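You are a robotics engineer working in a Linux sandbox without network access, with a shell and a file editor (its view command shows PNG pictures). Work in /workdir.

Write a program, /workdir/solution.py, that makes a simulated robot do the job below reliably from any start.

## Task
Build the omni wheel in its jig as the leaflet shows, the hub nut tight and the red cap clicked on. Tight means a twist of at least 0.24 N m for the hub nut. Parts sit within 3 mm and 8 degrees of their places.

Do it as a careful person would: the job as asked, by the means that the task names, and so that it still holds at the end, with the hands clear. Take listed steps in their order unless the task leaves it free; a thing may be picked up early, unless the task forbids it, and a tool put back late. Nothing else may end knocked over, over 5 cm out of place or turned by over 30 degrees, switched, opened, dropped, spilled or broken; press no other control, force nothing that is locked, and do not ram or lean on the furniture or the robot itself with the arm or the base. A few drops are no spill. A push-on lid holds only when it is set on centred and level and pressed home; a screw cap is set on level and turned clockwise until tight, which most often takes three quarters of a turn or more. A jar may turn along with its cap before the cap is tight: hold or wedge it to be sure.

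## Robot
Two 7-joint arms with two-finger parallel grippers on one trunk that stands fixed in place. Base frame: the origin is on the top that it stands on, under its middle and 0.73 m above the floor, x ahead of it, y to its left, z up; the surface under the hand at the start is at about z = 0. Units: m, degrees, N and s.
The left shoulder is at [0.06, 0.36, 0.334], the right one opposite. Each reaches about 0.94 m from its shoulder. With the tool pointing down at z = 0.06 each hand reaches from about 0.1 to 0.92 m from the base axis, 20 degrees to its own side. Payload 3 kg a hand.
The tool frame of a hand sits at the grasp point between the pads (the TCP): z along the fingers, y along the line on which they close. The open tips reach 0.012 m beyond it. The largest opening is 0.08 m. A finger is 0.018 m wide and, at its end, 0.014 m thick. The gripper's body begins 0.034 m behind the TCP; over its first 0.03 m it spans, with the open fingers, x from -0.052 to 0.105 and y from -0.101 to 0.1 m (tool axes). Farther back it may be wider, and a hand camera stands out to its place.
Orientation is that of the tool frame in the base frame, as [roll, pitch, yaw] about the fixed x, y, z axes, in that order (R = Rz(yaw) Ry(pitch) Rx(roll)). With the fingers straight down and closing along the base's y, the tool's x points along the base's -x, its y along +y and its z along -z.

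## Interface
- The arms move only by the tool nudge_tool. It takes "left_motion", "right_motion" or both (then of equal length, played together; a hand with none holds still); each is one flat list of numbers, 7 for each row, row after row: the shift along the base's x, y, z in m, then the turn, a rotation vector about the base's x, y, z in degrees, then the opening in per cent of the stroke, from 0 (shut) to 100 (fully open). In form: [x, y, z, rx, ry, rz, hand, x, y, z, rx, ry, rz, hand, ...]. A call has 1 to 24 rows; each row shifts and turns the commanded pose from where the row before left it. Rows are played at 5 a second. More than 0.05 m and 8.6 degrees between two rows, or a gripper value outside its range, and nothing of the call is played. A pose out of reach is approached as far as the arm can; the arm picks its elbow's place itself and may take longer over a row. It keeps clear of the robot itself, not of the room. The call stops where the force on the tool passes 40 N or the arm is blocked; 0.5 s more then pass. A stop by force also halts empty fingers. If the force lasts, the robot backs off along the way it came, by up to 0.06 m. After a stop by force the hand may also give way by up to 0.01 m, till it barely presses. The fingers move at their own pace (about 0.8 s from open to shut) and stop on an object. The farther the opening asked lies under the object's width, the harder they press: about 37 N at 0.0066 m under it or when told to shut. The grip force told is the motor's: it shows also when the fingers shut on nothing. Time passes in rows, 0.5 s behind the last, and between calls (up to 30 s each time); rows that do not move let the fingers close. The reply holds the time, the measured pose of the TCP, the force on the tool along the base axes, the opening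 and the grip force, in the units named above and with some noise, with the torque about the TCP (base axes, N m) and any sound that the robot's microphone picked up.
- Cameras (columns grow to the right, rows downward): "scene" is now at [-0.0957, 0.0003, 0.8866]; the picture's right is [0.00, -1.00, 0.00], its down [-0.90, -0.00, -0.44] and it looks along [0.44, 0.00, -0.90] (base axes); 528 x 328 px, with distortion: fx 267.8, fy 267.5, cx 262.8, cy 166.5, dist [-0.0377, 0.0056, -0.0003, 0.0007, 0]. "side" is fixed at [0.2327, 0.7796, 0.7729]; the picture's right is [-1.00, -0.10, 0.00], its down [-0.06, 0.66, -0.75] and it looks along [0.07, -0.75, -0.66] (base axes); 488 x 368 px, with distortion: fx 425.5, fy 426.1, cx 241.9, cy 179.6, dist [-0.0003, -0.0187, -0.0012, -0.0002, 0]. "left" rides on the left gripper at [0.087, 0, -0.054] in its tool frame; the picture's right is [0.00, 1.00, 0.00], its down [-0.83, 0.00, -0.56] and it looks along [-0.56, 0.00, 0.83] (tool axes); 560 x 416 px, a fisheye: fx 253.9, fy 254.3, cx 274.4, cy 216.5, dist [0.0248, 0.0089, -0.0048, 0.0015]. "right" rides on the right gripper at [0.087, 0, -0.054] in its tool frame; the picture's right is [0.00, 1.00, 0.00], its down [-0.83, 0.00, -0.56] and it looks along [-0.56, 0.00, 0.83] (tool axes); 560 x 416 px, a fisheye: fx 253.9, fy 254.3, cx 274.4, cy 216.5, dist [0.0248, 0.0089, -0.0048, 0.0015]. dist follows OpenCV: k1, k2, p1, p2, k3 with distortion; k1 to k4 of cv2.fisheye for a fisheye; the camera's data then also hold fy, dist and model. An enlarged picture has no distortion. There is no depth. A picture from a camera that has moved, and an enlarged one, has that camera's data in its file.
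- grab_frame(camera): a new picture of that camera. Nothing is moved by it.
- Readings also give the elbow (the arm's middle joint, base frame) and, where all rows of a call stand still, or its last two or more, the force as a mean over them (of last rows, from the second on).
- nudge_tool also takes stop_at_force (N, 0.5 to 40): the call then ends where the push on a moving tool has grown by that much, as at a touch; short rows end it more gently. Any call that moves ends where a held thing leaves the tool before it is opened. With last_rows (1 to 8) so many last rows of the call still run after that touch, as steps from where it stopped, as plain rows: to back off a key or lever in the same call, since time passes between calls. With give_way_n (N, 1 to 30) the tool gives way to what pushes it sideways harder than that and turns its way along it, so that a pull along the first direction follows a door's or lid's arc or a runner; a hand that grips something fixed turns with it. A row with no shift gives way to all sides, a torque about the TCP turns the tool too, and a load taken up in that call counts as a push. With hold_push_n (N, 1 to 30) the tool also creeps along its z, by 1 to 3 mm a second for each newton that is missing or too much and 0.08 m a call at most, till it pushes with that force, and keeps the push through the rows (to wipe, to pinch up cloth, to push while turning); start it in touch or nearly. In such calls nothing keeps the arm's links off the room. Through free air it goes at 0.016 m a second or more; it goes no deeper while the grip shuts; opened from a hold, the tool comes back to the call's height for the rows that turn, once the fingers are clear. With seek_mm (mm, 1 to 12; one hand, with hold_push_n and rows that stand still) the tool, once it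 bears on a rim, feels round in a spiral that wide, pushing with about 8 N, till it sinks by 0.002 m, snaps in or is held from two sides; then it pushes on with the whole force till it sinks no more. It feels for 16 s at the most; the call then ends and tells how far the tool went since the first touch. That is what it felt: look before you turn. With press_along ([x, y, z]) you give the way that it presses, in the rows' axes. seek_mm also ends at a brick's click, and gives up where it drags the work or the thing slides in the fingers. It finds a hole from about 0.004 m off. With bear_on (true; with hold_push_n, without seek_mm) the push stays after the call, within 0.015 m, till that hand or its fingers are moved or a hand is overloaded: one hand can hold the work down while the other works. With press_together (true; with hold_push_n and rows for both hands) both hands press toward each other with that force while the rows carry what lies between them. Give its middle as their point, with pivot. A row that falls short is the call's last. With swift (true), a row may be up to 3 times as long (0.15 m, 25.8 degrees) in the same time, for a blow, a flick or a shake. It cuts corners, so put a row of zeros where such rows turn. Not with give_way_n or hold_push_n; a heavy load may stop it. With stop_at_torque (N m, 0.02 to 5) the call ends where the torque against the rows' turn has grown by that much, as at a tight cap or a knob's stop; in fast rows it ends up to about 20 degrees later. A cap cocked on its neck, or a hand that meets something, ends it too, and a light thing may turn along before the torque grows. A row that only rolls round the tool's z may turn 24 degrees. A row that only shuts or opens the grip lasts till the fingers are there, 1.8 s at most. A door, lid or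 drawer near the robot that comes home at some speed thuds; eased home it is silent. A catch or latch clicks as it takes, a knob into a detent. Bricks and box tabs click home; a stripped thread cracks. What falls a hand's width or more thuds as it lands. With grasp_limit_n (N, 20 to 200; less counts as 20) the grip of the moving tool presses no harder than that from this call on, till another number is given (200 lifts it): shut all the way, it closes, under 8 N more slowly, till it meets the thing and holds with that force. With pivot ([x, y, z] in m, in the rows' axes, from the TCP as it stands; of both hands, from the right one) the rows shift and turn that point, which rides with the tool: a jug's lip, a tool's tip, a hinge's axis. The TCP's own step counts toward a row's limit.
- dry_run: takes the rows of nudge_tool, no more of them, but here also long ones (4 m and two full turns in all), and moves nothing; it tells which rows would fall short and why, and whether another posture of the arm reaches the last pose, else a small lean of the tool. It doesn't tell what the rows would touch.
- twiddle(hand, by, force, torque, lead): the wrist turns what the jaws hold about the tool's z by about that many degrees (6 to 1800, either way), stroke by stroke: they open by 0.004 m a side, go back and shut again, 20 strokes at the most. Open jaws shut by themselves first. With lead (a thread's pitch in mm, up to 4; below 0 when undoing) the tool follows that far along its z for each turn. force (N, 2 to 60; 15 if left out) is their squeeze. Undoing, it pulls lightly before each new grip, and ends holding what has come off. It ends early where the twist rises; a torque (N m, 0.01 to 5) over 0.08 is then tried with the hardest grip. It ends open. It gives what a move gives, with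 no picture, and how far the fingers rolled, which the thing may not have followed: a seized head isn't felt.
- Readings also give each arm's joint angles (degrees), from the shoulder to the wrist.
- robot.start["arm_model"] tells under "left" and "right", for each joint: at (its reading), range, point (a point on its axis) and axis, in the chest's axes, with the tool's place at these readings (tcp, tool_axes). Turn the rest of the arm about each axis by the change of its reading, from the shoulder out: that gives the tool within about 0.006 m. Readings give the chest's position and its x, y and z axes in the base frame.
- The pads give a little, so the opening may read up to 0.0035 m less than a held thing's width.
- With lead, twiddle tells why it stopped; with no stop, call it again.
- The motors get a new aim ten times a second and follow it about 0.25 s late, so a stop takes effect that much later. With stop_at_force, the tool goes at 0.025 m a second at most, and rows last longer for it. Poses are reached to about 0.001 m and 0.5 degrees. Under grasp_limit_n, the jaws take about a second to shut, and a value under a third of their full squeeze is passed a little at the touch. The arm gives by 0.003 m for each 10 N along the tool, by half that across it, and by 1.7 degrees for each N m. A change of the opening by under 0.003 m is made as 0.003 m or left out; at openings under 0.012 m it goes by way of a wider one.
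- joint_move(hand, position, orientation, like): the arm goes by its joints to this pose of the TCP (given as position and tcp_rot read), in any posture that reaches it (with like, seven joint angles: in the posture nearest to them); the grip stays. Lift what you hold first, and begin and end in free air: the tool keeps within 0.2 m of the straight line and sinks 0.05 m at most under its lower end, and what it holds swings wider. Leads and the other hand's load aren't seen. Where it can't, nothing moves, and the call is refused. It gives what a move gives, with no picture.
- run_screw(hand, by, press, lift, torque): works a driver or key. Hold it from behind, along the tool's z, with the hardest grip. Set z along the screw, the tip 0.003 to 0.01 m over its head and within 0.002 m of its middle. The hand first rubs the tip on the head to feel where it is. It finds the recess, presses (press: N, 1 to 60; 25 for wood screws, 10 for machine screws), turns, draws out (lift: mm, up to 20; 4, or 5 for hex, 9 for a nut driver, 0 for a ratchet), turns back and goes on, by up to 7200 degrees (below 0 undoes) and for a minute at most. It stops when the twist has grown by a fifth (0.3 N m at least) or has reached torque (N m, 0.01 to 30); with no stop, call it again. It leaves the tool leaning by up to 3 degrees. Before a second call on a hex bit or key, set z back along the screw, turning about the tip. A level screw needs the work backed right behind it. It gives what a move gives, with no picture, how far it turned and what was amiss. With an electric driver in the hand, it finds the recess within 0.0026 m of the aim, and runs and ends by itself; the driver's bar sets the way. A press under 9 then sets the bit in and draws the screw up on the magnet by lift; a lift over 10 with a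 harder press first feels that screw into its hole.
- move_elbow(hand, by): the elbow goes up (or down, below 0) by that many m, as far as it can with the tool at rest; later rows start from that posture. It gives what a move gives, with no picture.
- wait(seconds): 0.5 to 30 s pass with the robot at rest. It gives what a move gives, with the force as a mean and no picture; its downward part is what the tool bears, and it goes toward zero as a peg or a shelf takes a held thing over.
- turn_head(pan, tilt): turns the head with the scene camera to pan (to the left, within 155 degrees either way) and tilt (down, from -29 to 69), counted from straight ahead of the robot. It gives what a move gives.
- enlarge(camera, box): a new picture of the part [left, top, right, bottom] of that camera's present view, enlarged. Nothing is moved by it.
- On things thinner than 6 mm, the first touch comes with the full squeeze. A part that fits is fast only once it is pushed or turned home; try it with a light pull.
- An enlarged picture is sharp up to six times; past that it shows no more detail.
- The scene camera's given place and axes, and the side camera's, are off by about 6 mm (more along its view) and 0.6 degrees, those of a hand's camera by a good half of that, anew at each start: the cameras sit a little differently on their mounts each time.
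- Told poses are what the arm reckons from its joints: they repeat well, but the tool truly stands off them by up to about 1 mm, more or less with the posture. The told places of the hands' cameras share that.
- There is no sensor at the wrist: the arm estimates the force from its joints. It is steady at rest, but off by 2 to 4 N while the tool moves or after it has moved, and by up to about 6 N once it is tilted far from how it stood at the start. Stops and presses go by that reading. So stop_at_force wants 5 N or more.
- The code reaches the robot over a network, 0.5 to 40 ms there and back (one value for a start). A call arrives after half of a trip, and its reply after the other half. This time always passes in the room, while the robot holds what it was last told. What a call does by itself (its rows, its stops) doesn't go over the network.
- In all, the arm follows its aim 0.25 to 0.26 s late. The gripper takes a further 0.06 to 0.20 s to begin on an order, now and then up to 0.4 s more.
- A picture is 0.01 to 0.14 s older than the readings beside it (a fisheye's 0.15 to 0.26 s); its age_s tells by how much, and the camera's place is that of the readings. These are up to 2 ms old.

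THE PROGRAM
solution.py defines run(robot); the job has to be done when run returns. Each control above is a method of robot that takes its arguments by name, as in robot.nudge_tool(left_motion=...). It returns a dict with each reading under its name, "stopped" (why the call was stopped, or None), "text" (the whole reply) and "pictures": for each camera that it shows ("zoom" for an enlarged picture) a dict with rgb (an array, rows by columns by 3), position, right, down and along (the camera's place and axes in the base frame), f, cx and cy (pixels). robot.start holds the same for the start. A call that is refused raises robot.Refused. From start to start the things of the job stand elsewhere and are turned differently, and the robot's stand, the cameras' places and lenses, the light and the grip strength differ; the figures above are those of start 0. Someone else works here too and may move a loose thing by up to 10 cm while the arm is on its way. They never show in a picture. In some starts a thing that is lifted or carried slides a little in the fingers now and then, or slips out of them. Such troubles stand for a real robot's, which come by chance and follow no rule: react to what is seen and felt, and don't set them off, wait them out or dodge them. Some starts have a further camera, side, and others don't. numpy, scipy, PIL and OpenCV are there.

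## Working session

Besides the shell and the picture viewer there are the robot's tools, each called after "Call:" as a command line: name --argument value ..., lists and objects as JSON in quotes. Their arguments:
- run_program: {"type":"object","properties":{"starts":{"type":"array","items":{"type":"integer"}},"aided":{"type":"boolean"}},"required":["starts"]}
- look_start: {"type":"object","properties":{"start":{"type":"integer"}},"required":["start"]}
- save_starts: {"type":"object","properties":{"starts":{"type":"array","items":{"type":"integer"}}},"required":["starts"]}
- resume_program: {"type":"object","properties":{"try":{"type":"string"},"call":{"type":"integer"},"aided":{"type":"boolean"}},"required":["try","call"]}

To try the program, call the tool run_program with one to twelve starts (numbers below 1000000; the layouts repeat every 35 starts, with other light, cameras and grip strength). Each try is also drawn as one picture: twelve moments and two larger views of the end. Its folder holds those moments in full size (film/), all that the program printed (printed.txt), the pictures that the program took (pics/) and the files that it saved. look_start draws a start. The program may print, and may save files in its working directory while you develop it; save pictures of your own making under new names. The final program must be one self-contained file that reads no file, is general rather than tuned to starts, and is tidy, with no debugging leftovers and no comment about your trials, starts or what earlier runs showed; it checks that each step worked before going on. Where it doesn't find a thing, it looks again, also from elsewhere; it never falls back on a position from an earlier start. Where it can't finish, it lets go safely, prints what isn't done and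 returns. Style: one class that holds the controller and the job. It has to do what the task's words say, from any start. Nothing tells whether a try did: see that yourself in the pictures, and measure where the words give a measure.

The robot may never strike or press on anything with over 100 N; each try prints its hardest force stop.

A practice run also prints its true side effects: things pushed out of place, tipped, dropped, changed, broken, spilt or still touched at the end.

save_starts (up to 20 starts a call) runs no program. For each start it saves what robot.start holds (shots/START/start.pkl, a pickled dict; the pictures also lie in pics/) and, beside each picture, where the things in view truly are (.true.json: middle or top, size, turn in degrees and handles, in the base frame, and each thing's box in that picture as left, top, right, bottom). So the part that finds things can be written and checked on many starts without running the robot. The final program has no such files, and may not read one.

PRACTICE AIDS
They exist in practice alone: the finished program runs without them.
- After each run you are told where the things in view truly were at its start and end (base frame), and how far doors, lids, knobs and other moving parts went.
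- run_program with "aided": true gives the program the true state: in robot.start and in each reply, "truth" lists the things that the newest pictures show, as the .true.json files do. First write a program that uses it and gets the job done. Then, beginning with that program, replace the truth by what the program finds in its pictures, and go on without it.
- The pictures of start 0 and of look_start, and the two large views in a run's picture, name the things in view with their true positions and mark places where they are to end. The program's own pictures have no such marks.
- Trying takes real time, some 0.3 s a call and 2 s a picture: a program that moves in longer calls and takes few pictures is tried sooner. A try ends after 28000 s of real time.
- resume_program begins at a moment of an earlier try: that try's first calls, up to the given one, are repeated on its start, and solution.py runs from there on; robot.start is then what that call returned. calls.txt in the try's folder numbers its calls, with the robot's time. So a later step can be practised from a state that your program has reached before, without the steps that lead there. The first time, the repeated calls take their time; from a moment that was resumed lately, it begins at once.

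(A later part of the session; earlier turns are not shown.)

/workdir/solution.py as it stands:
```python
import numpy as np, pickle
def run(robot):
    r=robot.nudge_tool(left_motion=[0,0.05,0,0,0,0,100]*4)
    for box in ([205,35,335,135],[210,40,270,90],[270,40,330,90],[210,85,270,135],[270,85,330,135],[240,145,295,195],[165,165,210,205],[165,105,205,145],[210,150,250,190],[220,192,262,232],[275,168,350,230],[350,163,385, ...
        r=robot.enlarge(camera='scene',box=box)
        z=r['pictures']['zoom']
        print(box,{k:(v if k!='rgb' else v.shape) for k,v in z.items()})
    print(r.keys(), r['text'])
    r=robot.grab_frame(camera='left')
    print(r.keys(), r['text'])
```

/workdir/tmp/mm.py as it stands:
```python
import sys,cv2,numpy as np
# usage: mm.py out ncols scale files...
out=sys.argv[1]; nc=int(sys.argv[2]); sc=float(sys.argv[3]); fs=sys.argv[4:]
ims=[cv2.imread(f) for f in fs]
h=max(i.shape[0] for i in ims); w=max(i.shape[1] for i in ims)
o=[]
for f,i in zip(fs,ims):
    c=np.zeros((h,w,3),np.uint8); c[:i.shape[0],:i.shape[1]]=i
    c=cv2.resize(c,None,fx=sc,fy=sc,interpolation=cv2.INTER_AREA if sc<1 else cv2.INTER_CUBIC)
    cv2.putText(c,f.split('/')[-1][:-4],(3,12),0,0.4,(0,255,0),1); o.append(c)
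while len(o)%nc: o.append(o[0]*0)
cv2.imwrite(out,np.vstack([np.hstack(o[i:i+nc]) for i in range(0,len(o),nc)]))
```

View /workdir/tmp/a.png

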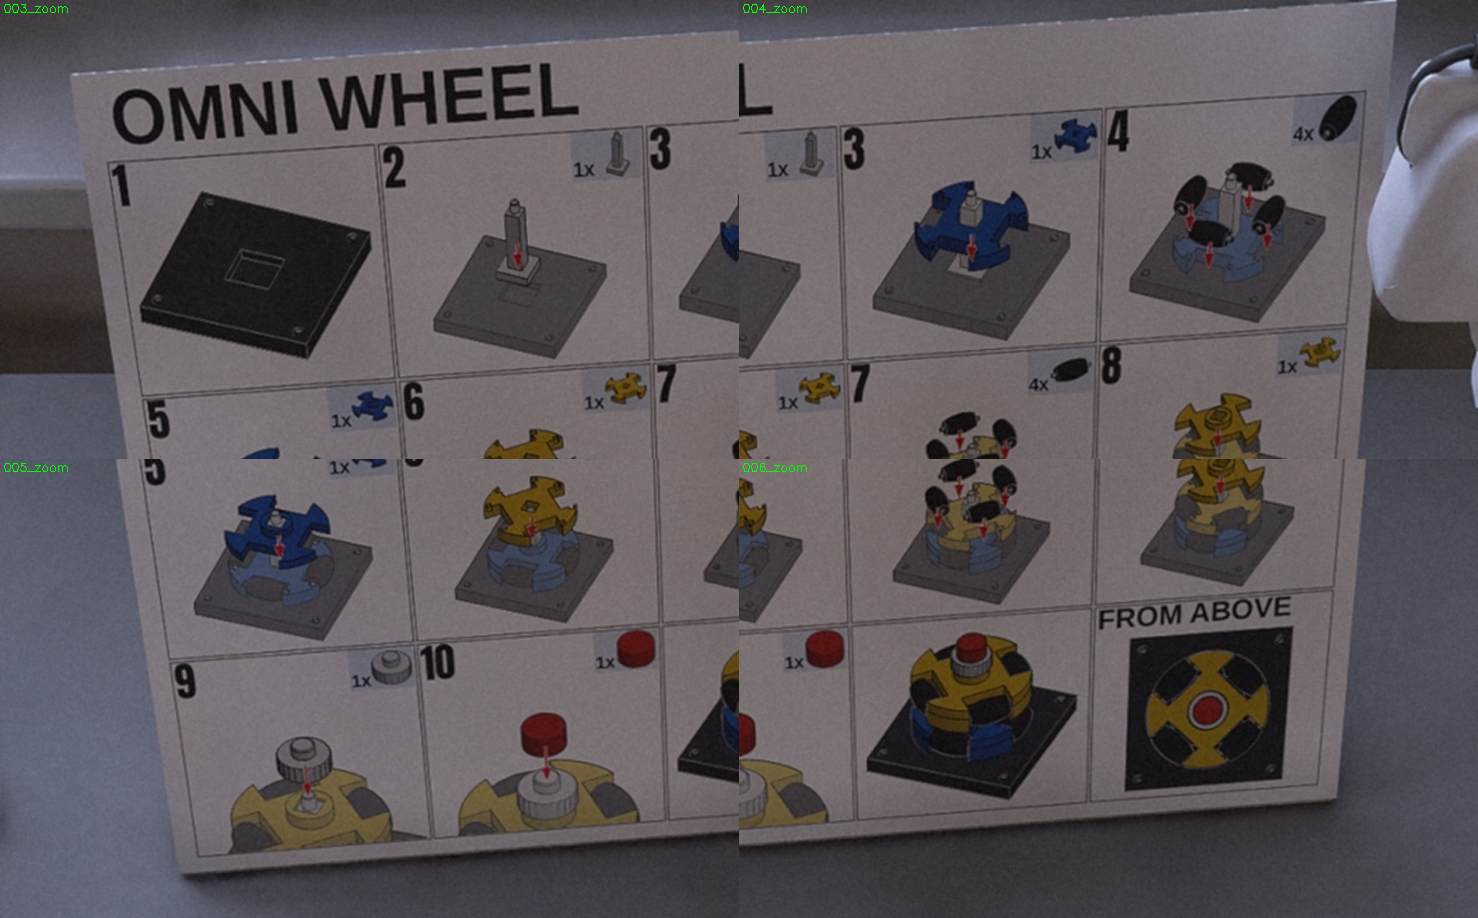

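View /workdir/tmp/b.png

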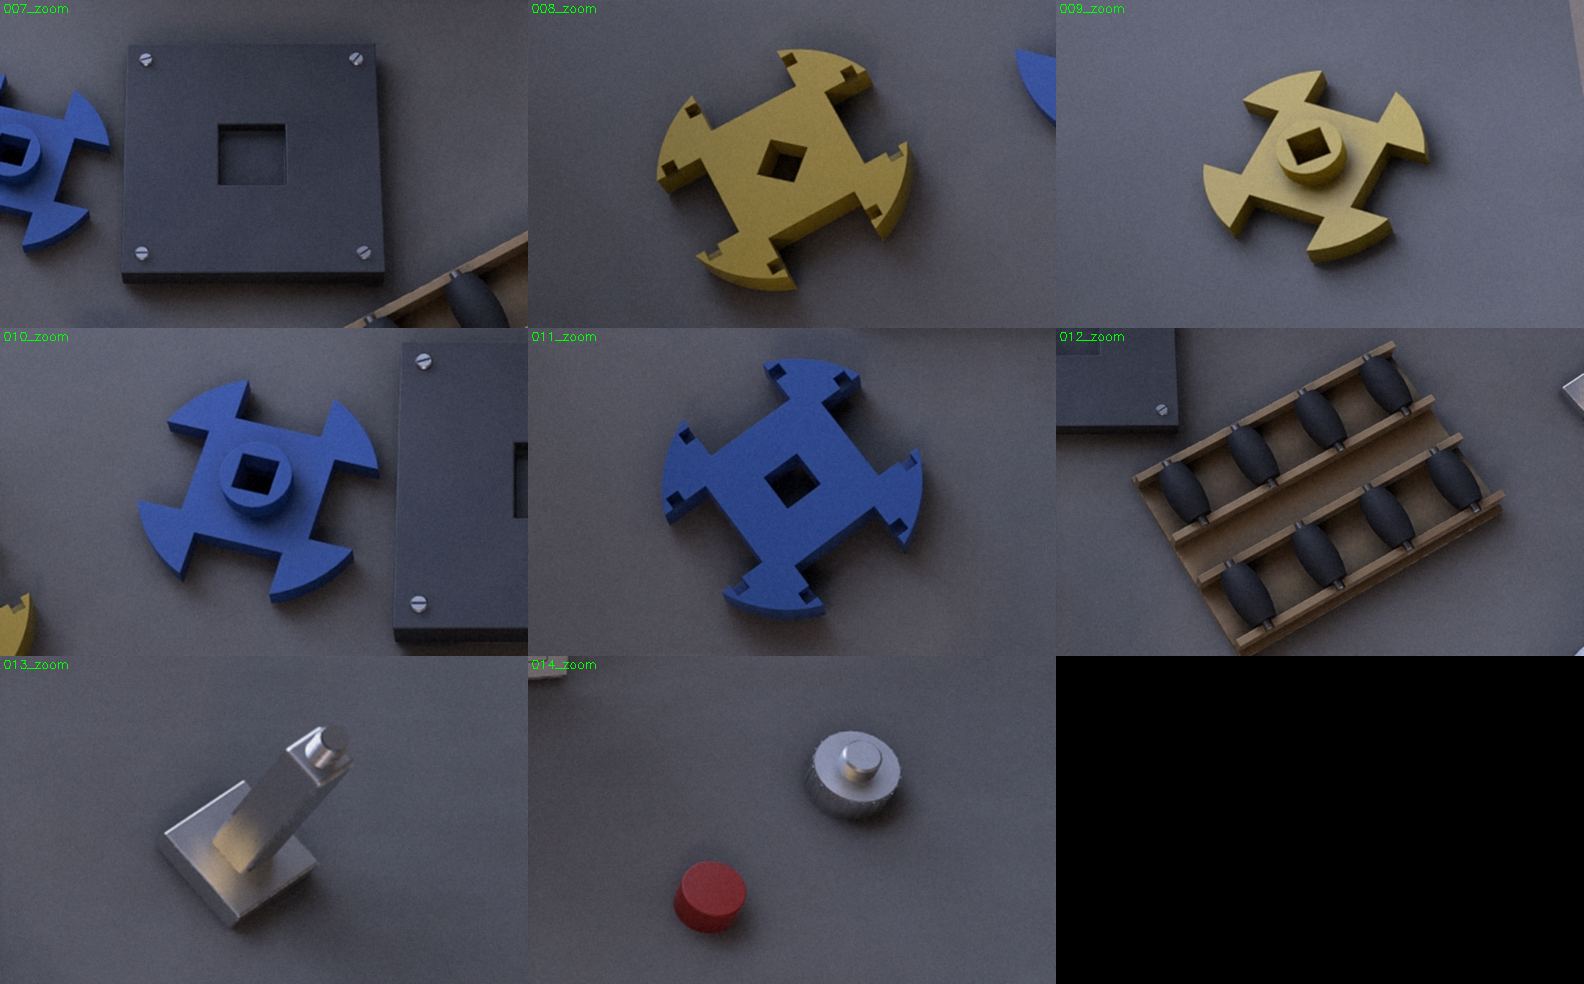

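View /workdir/runs/004_start0/film.png

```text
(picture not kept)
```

```bash
cd /workdir; python3 -c "
import cv2
print(cv2.imread('runs/004_start0/film/00_0s.png').shape)"; cat runs/004_start0/pics/010_zoom.json; which gcc g++ ; python3 -c "import numba" ; python3 -c "import matplotlib"; python3 -c "import skimage"; pip list 2>/dev/null | head -50
```

```text
(400, 640, 3)
{"position": [-0.0957, 0.0003, 0.8866], "right": [0.0045, -1.0, 0.0], "down": [-0.8996, -0.004, -0.4367], "along": [0.4367, 0.0019, -0.8996], "f": 2191.0, "cx": 532.8, "cy": 135.0, "age_s": 0.116}which: no gcc in (/usr/local/sbin:/usr/local/bin:/usr/sbin:/usr/bin:/sbin:/bin)
which: no g++ in (/usr/local/sbin:/usr/local/bin:/usr/sbin:/usr/bin:/sbin:/bin)
Traceback (most recent call last):
  File "<string>", line 1, in <module>
    import numba
ModuleNotFoundError: No module named 'numba'
Traceback (most recent call last):
  File "<string>", line 1, in <module>
    import matplotlib
ModuleNotFoundError: No module named 'matplotlib'
Traceback (most recent call last):
  File "<string>", line 1, in <module>
    import skimage
ModuleNotFoundError: No module named 'skimage'
```

```bash
mkdir -p /workdir/dev; cd /workdir; cat > dev/lib.py <<'E'
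import numpy as np, cv2, pickle
from scipy.spatial.transform import Rotation as Rot
def Rz(a): return Rot.from_euler('z',a,degrees=True).as_matrix()
def Ry(a): return Rot.from_euler('y',a,degrees=True).as_matrix()
def Rx(a): return Rot.from_euler('x',a,degrees=True).as_matrix()
DOWN=np.diag([-1.,1,-1])
def project(c,P):
    P=np.atleast_2d(P)-np.array(c['position'])
    X=np.stack([P@np.array(c[k]) for k in('right','down','along')],-1)
    fy=c.get('fy',c['f']); m=c.get('model')
    if m=='fisheye':
        r=np.hypot(X[...,0],X[...,1])+1e-12; t=np.arctan2(r,X[...,2]); k=c['dist']
        td=t*(1+k[0]*t**2+k[1]*t**4+k[2]*t**6+k[3]*t**8); x=X[...,0]/r*td; y=X[...,1]/r*td
    else:
        x=X[...,0]/X[...,2]; y=X[...,1]/X[...,2]
        if m=='radial':
            k=c['dist']; r2=x*x+y*y; s=1+k[0]*r2+k[1]*r2**2+k[4]*r2**3
            x,y=x*s+2*k[2]*x*y+k[3]*(r2+2*x*x), y*s+k[2]*(r2+2*y*y)+2*k[3]*x*y
    return np.stack([c['f']*x+c['cx'],fy*y+c['cy']],-1)
class Dev:
    def __init__(s,robot):
        s.r=robot; s.st=robot.start; s.log=[]; s.open={'left':100,'right':100}
        s.cams={k:{a:b for a,b in v.items() if a!='rgb'} for k,v in robot.start['pictures'].items()}
    def pose(s,h): return np.array(s.st[h+'_position']),Rot.from_euler('xyz',s.st[h+'_tcp_rot'],degrees=True).as_matrix()
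    def rows(s,h,rows,**k):
        s.st=s.r.nudge_tool(**{h+'_motion':[float(x) for x in np.ravel(rows)]},**k); return s.st
    def go(s,h,p,R=None,op=None,step=0.04,**k):
        p0,R0=s.pose(h)
        if R is None: R=R0
        if op is not None: s.open[h]=op
        d=np.array(p)-p0; w=Rot.from_matrix(R@R0.T).as_rotvec(degrees=True)
        n=int(max(np.linalg.norm(d)/step,np.linalg.norm(w)/8)+1)
        rows=[[*(d/n),*(w/n),s.open[h]]]*n
        for i in range(0,n,24):
            s.rows(h,rows[i:i+24],**k)
            if s.st['stopped']: print('STOP',s.st['stopped']); break
        p1,R1=s.pose(h)
        print(h,'go',np.round(p,4),'err',np.round((p1-p)*1e3,1),round(Rot.from_matrix(R@R1.T).magnitude()*57.3,2),'F',s.st[h+'_force'],'q',s.st[h+'_joint angles'],'t',s.st['time'])
    def handcam(s,h):
        p,R=s.pose(h); c=dict(s.cams.get(h) or dict(f=253.9,fy=254.3,cx=274.4,cy=216.5,dist=[0.0248, 0.0089, -0.0048, 0.0015],model='fisheye'))
        c.update(position=p+R@[0.087,0,-0.054],right=R@[0,1,0],down=R@[-0.828,0,-0.561],along=R@[-0.561,0,0.828]); return c
    def zoom(s,cam,P,rad,tag=''):
        c=s.handcam(cam) if cam in('left','right') else s.cams[cam]
        d=np.array(P)-c['position']; d/=np.linalg.norm(d); a=np.cross(d,c['down']); a/=np.linalg.norm(a); b=np.cross(d,a)
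        uv=project(c,np.array([P+rad*v for v in(a,-a,b,-b)]))
        W,H={'scene':(528,328),'side':(488,368)}.get(cam,(560,416))
        box=[int(max(0,uv[:,0].min())),int(max(0,uv[:,1].min())),int(min(W,uv[:,0].max())),int(min(H,uv[:,1].max()))]
        z=s.r.enlarge(camera=cam,box=box)['pictures']['zoom']
        s.log.append(dict(tag=tag,cam=cam,pic=z,box=box,st={k:v for k,v in s.st.items() if k!='pictures'}))
        return z
    def grab(s,cam,tag=''):
        z=s.r.grab_frame(camera=cam)['pictures'][cam]
        s.log.append(dict(tag=tag,cam=cam,pic=z,st={k:v for k,v in s.st.items() if k!='pictures'}))
        return z
    def save(s): pickle.dump(s.log,open('log.pkl','wb'))
E
cat > dev/e1.py <<'E'
def run(robot):
    d=Dev(robot)
    A=np.array
    def views(h,name,P,rad,lst):
        P=A(P)
        for yaw,tilt,dist,top in lst:
            R=Rz(yaw)@DOWN@Ry(tilt)
            if top: p=P+[0,0,dist+0.054]-R@[0.087,0,-0.054]+R@[0.02,0,0]
            else: p=P-R@[0,0,dist]
            p0,_=d.pose(h)
            d.go(h,p,R); d.r.wait(seconds=0.5); d.zoom(h,P,rad,name)
    std=[(0,0,0.09,1),(0,0,0.075,0),(-50,0,0.075,0),(50,0,0.075,0)]
    d.go('left',[0.40,0.32,0.3]); 
    views('left','ycover',[0.529,0.32,0.01],0.06,[(0,0,0.09,1),(0,0,0.075,0),(30,0,0.075,0)])
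    d.go('left',[0.40,0.32,0.2]); 
    views('left','ycarrier',[0.269,0.277,0.01],0.06,[(0,0,0.075,0),(-50,0,0.075,0),(50,0,0.075,0)])
    views('left','bcover',[0.331,0.131,0.01],0.06,std)
    views('left','bcarrier',[0.174,0.083,0.01],0.06,[(-90,0,0.09,1),(-90,0,0.075,0),(-50,0,0.075,0),(0,0,0.075,0)])
    views('left','jig',[0.33,-0.005,0.01],0.09,[(0,0,0.12,1),(0,0,0.075,0),(-50,0,0.075,0),(-100,0,0.075,0),(50,0,0.075,0)])
    d.go('left',[0.35,0.3,0.2],DOWN)
    d.go('right',[0.40,-0.28,0.2]); 
    views('right','nut',[0.489,-0.351,0.011],0.03,[(0,0,0.09,1),(0,0,0.06,0),(50,0,0.06,0),(0,25,0.04,0)])
    views('right','cap',[0.43,-0.284,0.007],0.03,[(0,0,0.09,1),(0,0,0.06,0),(0,25,0.04,0)])
    d.go('right',[0.36,-0.28,0.2],DOWN); 
    views('right','hub',[0.284,-0.353,0.046],0.06,[(0,0,0.10,1),(0,0,0.09,0),(60,0,0.09,0),(120,0,0.09,0)])
    d.go('right',[0.3,-0.2,0.2],Rz(60)@DOWN); 
    views('right','rack',[0.216,-0.158,0.02],0.12,[(60,0,0.13,1),(30,0,0.10,0),(120,0,0.10,0)])
    views('right','roller',[0.237,-0.117,0.02],0.04,[(120,0,0.06,0),(75,0,0.06,0),(30,0,0.06,0),(30,0,0.08,1)])
    # view of the gripper
    d.go('right',[0.33,-0.10,0.16],Rz(90)@DOWN@Ry(30))
    d.go('left',[0.33,0.16,0.05],DOWN)
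    d.grab('right','grip'); d.zoom('right',A([0.33,0.16,0.09]),0.12,'grip'); d.zoom('side',A([0.33,0.16,0.09]),0.13,'grip')
    d.go('left',[0.33,0.16,0.05],Rz(-90)@DOWN)
    d.grab('right','grip'); d.zoom('right',A([0.33,0.16,0.09]),0.12,'grip'); d.zoom('side',A([0.33,0.16,0.09]),0.13,'grip')
    d.save()
E
cat dev/lib.py dev/e1.py > solution.py
```

```text
(no output)
```

Call:
run_program --starts '[0]'

```text
start 0: the program ran to its end; ended at 115 s after 126 calls; force stops 0; side effects: none; picture: runs/005_start0/film.png
truly, at the start (base frame, m): wheel hub middle [0.284, -0.353, 0.046], turned -147.0 degrees; roller carrier middle [0.174, 0.083, 0.008], turned -142.0 degrees; wheel roller middle [0.145, -0.107, 0.02], turned -61.0 degrees; wheel roller middle [0.17, -0.153, 0.02], turned -61.0 degrees; wheel roller middle [0.195, -0.199, 0.02], turned -61.0 degrees; wheel roller middle [0.22, -0.244, 0.02], turned -61.0 degrees; carrier cover middle [0.331, 0.131, 0.01], turned -104.0 degrees; roller carrier middle [0.269, 0.277, 0.008], turned -58.0 degrees; wheel roller middle [0.212, -0.071, 0.02], turned -61.0 degrees; wheel roller middle [0.237, -0.117, 0.02], turned -61.0 degrees; wheel roller middle [0.262, -0.162, 0.02], turned -61.0 degrees; wheel roller middle [0.287, -0.208, 0.02], turned -61.0 degrees; carrier cover middle [0.529, 0.32, 0.01], turned -109.0 degrees; hub nut middle [0.489, -0.351, 0.011], turned -76.0 degrees; hub cap middle [0.43, -0.284, 0.007], turned 52.0 degrees; wheel leaflet middle [0.618, -0.02, 0.133], turned -85.0 degrees
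truly, at the end (base frame, m): wheel hub middle [0.284, -0.353, 0.046], turned -147.0 degrees; roller carrier middle [0.174, 0.083, 0.008], turned -142.0 degrees; wheel roller middle [0.145, -0.107, 0.02], turned -61.0 degrees; wheel roller middle [0.17, -0.153, 0.02], turned -61.0 degrees; wheel roller middle [0.195, -0.199, 0.02], turned -61.0 degrees; wheel roller middle [0.22, -0.244, 0.02], turned -61.0 degrees; carrier cover middle [0.331, 0.131, 0.01], turned -104.0 degrees; roller carrier middle [0.269, 0.277, 0.008], turned -58.0 degrees; wheel roller middle [0.212, -0.071, 0.02], turned -61.0 degrees; wheel roller middle [0.237, -0.117, 0.02], turned -61.0 degrees; wheel roller middle [0.262, -0.162, 0.02], turned -61.0 degrees; wheel roller middle [0.287, -0.208, 0.02], turned -61.0 degrees; carrier cover middle [0.529, 0.32, 0.01], turned -109.0 degrees; hub nut middle [0.489, -0.351, 0.011], turned -76.0 degrees; hub cap middle [0.43, -0.284, 0.007], turned 52.0 degrees; roller holder middle [0.216, -0.158, 0.011], turned -61.0 degrees
-0.7] 0.44 F [1.6, 0.1, -0.4] q [6.1, 10.3, 3.6, 148.2, -1.1, 21.4, 10.3] t 78.0
right go [ 0.43  -0.284  0.067] err [ 0.1 -0.2  0.1] 0.37 F [-0.5, 0.8, -0.3] q [8.0, 9.0, 2.9, 159.3, -3.3, 11.8, 13.8] t 80.1
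right go [ 0.4469 -0.284   0.0433] err [-0.7  0.2 -0.3] 0.26 F [-0.8, 1.1, 0.0] q [3.9, 21.1, 5.5, 138.8, 3.0, 45.0, 7.0] t 82.5
right go [ 0.36 -0.28  0.2 ] err [ 0.2 -0.3 -0.3] 0.4 F [-0.1, 1.2, -1.3] q [7.8, -30.2, 8.7, 170.1, 6.8, 40.0, 10.5] t 85.2
right go [ 0.351 -0.353  0.146] err [0.6 0.6 0.1] 0.24 F [1.1, -0.4, 0.0] q [-30.2, -27.0, 42.6, 173.5, 35.5, 32.3, -22.1] t 86.7
right go [ 0.284 -0.353  0.136] err [42.2  0.2  6. ] 0.42 F [0.8, -0.2, -2.0] q [-50.8, -60.0, 76.0, 173.8, 72.9, 61.3, -44.2] t 88.8
right go [ 0.284 -0.353  0.136] err [41.3  0.1  6.2] 59.4 F [1.3, -1.9, -0.5] q [-50.9, -60.7, 76.2, 173.9, 73.1, 62.2, -44.8] t 90.6
right go [ 0.284 -0.353  0.136] err [41.3  0.2  6.2] 119.41 F [1.0, -1.8, -0.5] q [-50.9, -60.7, 76.2, 173.8, 73.1, 62.2, -44.8] t 92.3
right go [ 0.3 -0.2  0.2] err [  25.3 -152.8  -57.8] 59.4 F [1.3, -1.8, -0.6] q [-50.9, -60.7, 76.2, 173.8, 73.1, 62.2, -44.8] t 94.1
right go [ 0.2495 -0.1     0.15  ] err [  75.8 -252.8   -7.8] 59.4 F [1.0, -2.0, -0.6] q [-50.9, -60.7, 76.2, 173.8, 73.1, 62.2, -44.8] t 94.8
right go [ 0.216 -0.158  0.12 ] err [ 109.3 -194.8   22.2] 29.4 F [1.1, -1.9, -0.6] q [-50.9, -60.7, 76.2, 173.8, 73.1, 62.2, -44.8] t 96.6
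right go [ 0.216 -0.158  0.12 ] err [ 109.3 -194.8   22.2] 119.41 F [1.1, -2.0, -0.6] q [-50.9, -60.7, 76.2, 173.8, 73.1, 62.2, -44.8] t 98.3
right go [ 0.237 -0.117  0.08 ] err [  88.3 -235.8   62.2] 119.41 F [1.1, -1.9, -0.4] q [-50.9, -60.7, 76.2, 173.8, 73.1, 62.2, -44.8] t 100.1
right go [ 0.237 -0.117  0.08 ] err [  88.3 -235.8   62.2] 74.41 F [1.1, -1.8, -0.5] q [-50.9, -60.7, 76.2, 173.8, 73.1, 62.2, -44.8] t 101.9
right go [ 0.237 -0.117  0.08 ] err [  88.3 -235.8   62.2] 29.4 F [1.2, -1.8, -0.4] q [-50.9, -60.7, 76.2, 173.8, 73.1, 62.2, -44.8] t 103.6
right go [ 0.295  -0.0835  0.1   ] err [  30.2 -268.1   42.1] 29.4 F [0.1, -0.7, 0.3] q [-50.7, -60.7, 76.2, 173.9, 73.2, 62.2, -44.6] t 105.4
right go [ 0.33 -0.1   0.16] err [0.5 0.4 0. ] 0.2 F [0.5, -0.1, 1.4] q [-38.3, -53.8, 92.9, 142.5, 35.3, 67.6, -69.4] t 109.4
left go [0.33 0.16 0.05] err [-0.2 -0.4 -0.7] 0.3 F [0.0, -1.0, 0.7] q [8.5, 10.9, 19.5, 164.1, -32.0, 6.5, 59.3] t 112.2
left go [0.33 0.16 0.05] err [ 0.3 -0.3  0.7] 0.24 F [0.4, 0.2, 1.6] q [-11.2, 13.4, 35.5, 162.1, -48.2, 10.5, -18.9] t 115.2
```

```bash
cd /workdir; head -42 runs/005_start0/printed.txt; ls runs/005_start0; Z=(runs/005_start0/pics/*zoom*.png); echo ${#Z[@]}; python3 tmp/mm.py tmp/a.png 3 1 ${Z[0]} ${Z[1]} ${Z[3]} ${Z[4]} ${Z[10]} ${Z[11]} ${Z[14]} ${Z[15]} ${Z[7]}; python3 tmp/mm.py tmp/b.png 3 1 ${Z[19]} ${Z[22]} ${Z[25]} ${Z[26]} ${Z[27]} ${Z[37]} ${Z[38]} ${Z[39]} ${Z[40]}
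```

```text
left go [0.4  0.32 0.3 ] err [-1.4  0.5 -0.2] 0.25 F [0.1, -0.3, -0.5] q [10.4, -35.8, -3.8, 157.4, -2.4, 58.2, 8.4] t 1.5
left go [0.596 0.32  0.1  ] err [ 1.  -0.4  0.7] 0.2 F [0.0, -0.6, 1.4] q [9.3, 20.8, -4.8, 129.5, 3.4, 30.1, 1.9] t 3.7
left go [0.529 0.32  0.085] err [ 0.4 -0.3 -0.4] 0.2 F [0.1, -0.9, -0.8] q [10.0, 15.3, -4.6, 142.9, 3.3, 21.7, 2.5] t 5.6
left go [0.529 0.32  0.085] err [-0.6  0.4 -0.3] 0.41 F [1.3, -0.7, -0.7] q [16.0, 15.5, -10.0, 142.7, 6.2, 22.3, 30.6] t 8.0
left go [0.4  0.32 0.2 ] err [ 1.  -0.3  0.8] 0.3 F [-0.8, -0.6, 0.0] q [15.9, -23.3, -10.3, 164.4, -7.0, 38.9, 41.7] t 11.3
left go [0.269 0.277 0.085] err [41.  13.1 35.6] 9.5 F [-0.4, -0.7, -0.7] q [-40.7, -74.4, 87.4, 173.7, 85.5, 75.0, -24.6] t 15.2
left go [0.269 0.277 0.085] err [40.7 13.1 35.3] 59.0 F [0.0, -0.5, -0.7] q [-40.8, -75.8, 87.8, 173.7, 86.1, 76.4, -25.2] t 17.1
left go [0.269 0.277 0.085] err [40.8 13.  35.3] 40.9 F [0.1, -0.4, -0.7] q [-40.8, -75.8, 87.8, 173.7, 86.0, 76.3, -25.2] t 19.0
left go [0.398 0.131 0.1  ] err [-46.6  82.7   9.5] 4.51 F [-0.2, -0.6, 0.8] q [-45.4, -71.1, 92.1, 161.8, 86.1, 71.6, -21.7] t 21.9
left go [0.331 0.131 0.085] err [ 0.1 -0.4 -0.3] 0.54 F [-0.9, -0.7, -0.1] q [-41.2, -57.6, 99.0, 156.0, 82.8, 57.0, -12.1] t 24.1
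left go [0.331 0.131 0.085] err [ 0.2  0.4 -0.1] 0.22 F [0.0, 1.1, 0.2] q [-41.9, -54.4, 99.1, 156.3, 81.9, 54.4, -62.8] t 27.0
left go [0.331 0.131 0.085] err [0.  0.6 0.1] 0.36 F [-0.6, -0.3, 0.0] q [-41.3, -55.9, 99.0, 156.4, 82.5, 55.4, 37.7] t 31.2
left go [0.174 0.016 0.1  ] err [ 0.4  0.1 -0.1] 0.2 F [-0.4, 0.9, 0.7] q [-11.4, -39.0, 97.1, 156.7, 69.3, 41.8, -65.7] t 36.3
left go [0.174 0.083 0.085] err [-0.6  0.6 -0.6] 0.14 F [-0.2, -1.5, -0.6] q [-5.4, -35.8, 94.6, 166.5, 76.4, 36.9, -72.8] t 38.4
left go [0.174 0.083 0.085] err [ 1.   0.  -0.2] 0.3 F [-1.6, -0.6, 1.2] q [-5.4, -40.5, 94.9, 165.9, 78.5, 41.5, -33.7] t 41.2
left go [0.174 0.083 0.085] err [-0.1  0.1  0.1] 0.1 F [-1.0, -0.6, -0.4] q [-4.5, -44.7, 95.1, 165.9, 81.1, 45.2, 15.4] t 44.2
left go [ 0.397 -0.005  0.13 ] err [ 0.7 -0.8 -0.3] 0.3 F [0.1, -0.3, -0.4] q [-55.1, -50.1, 102.9, 132.6, 64.4, 56.2, 4.8] t 47.1
left go [ 0.33  -0.005  0.085] err [-1.2  0.3  0.5] 0.58 F [0.1, -0.1, 0.2] q [-46.4, -50.2, 107.4, 140.0, 72.5, 49.9, 6.2] t 49.3
left go [ 0.33  -0.005  0.085] err [ 1.   0.5 -0.1] 0.5 F [-0.3, 0.1, -0.4] q [-50.1, -43.8, 110.6, 140.0, 66.6, 45.0, -41.7] t 52.2
left go [ 0.33  -0.005  0.085] err [-0.3 -0.1 -0.1] 0.22 F [-1.3, -0.3, 0.4] q [-53.5, -37.2, 114.6, 141.0, 61.1, 38.8, -88.2] t 55.2
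left go [ 0.33  -0.005  0.085] err [ 0.2  0.2 -0.6] 0.44 F [-0.5, -0.1, -0.9] q [-46.3, -51.9, 106.9, 139.6, 73.7, 51.6, 55.9] t 60.6
left go [0.35 0.3  0.2 ] err [ 0.5 -0.1  0.4] 0.42 F [0.1, -0.1, 0.0] q [-33.1, -49.2, 55.0, 169.1, 48.0, 55.7, -22.0] t 64.7
right go [ 0.4  -0.28  0.2 ] err [0.2 0.2 0.3] 0.1 F [1.0, 1.3, -1.8] q [8.0, -22.0, 5.9, 163.8, 3.5, 38.0, 10.7] t 66.0
right go [ 0.556 -0.351  0.101] err [ 0.   0.6 -0.7] 0.22 F [0.3, 0.2, 0.5] q [0.7, 15.8, 0.4, 138.1, -0.2, 26.4, 1.1] t 67.5
right go [ 0.489 -0.351  0.071] err [ 0.4 -0.6  0.7] 0.3 F [0.7, -0.3, 0.3] q [0.8, 13.1, 0.3, 150.3, -0.3, 16.3, 1.4] t 69.5
right go [ 0.489 -0.351  0.071] err [-0.5  0.9 -0.2] 0.22 F [-0.5, -0.4, 0.3] q [-8.9, 13.4, 8.8, 150.3, -8.0, 16.5, -42.8] t 72.4
right go [ 0.5059 -0.351   0.0473] err [ 0.3 -0.5  0.3] 0.41 F [-0.4, -0.7, -1.0] q [0.0, 26.0, 0.9, 128.1, 0.0, 51.0, 1.3] t 75.4
right go [ 0.497 -0.284  0.097] err [-0.1  0.8 -0.7] 0.44 F [1.6, 0.1, -0.4] q [6.1, 10.3, 3.6, 148.2, -1.1, 21.4, 10.3] t 78.0
right go [ 0.43  -0.284  0.067] err [ 0.1 -0.2  0.1] 0.37 F [-0.5, 0.8, -0.3] q [8.0, 9.0, 2.9, 159.3, -3.3, 11.8, 13.8] t 80.1
right go [ 0.4469 -0.284   0.0433] err [-0.7  0.2 -0.3] 0.26 F [-0.8, 1.1, 0.0] q [3.9, 21.1, 5.5, 138.8, 3.0, 45.0, 7.0] t 82.5
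right go [ 0.36 -0.28  0.2 ] err [ 0.2 -0.3 -0.3] 0.4 F [-0.1, 1.2, -1.3] q [7.8, -30.2, 8.7, 170.1, 6.8, 40.0, 10.5] t 85.2
right go [ 0.351 -0.353  0.146] err [0.6 0.6 0.1] 0.24 F [1.1, -0.4, 0.0] q [-30.2, -27.0, 42.6, 173.5, 35.5, 32.3, -22.1] t 86.7
right go [ 0.284 -0.353  0.136] err [42.2  0.2  6. ] 0.42 F [0.8, -0.2, -2.0] q [-50.8, -60.0, 76.0, 173.8, 72.9, 61.3, -44.2] t 88.8
right go [ 0.284 -0.353  0.136] err [41.3  0.1  6.2] 59.4 F [1.3, -1.9, -0.5] q [-50.9, -60.7, 76.2, 173.9, 73.1, 62.2, -44.8] t 90.6
right go [ 0.284 -0.353  0.136] err [41.3  0.2  6.2] 119.41 F [1.0, -1.8, -0.5] q [-50.9, -60.7, 76.2, 173.8, 73.1, 62.2, -44.8] t 92.3
right go [ 0.3 -0.2  0.2] err [  25.3 -152.8  -57.8] 59.4 F [1.3, -1.8, -0.6] q [-50.9, -60.7, 76.2, 173.8, 73.1, 62.2, -44.8] t 94.1
right go [ 0.2495 -0.1     0.15  ] err [  75.8 -252.8   -7.8] 59.4 F [1.0, -2.0, -0.6] q [-50.9, -60.7, 76.2, 173.8, 73.1, 62.2, -44.8] t 94.8
right go [ 0.216 -0.158  0.12 ] err [ 109.3 -194.8   22.2] 29.4 F [1.1, -1.9, -0.6] q [-50.9, -60.7, 76.2, 173.8, 73.1, 62.2, -44.8] t 96.6
right go [ 0.216 -0.158  0.12 ] err [ 109.3 -194.8   22.2] 119.41 F [1.1, -2.0, -0.6] q [-50.9, -60.7, 76.2, 173.8, 73.1, 62.2, -44.8] t 98.3
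right go [ 0.237 -0.117  0.08 ] err [  88.3 -235.8   62.2] 119.41 F [1.1, -1.9, -0.4] q [-50.9, -60.7, 76.2, 173.8, 73.1, 62.2, -44.8] t 100.1
right go [ 0.237 -0.117  0.08 ] err [  88.3 -235.8   62.2] 74.41 F [1.1, -1.8, -0.5] q [-50.9, -60.7, 76.2, 173.8, 73.1, 62.2, -44.8] t 101.9
right go [ 0.237 -0.117  0.08 ] err [  88.3 -235.8   62.2] 29.4 F [1.2, -1.8, -0.4] q [-50.9, -60.7, 76.2, 173.8, 73.1, 62.2, -44.8] t 103.6
calls.txt
film
film.png
log.pkl
pics
printed.txt
solution.py
41
```

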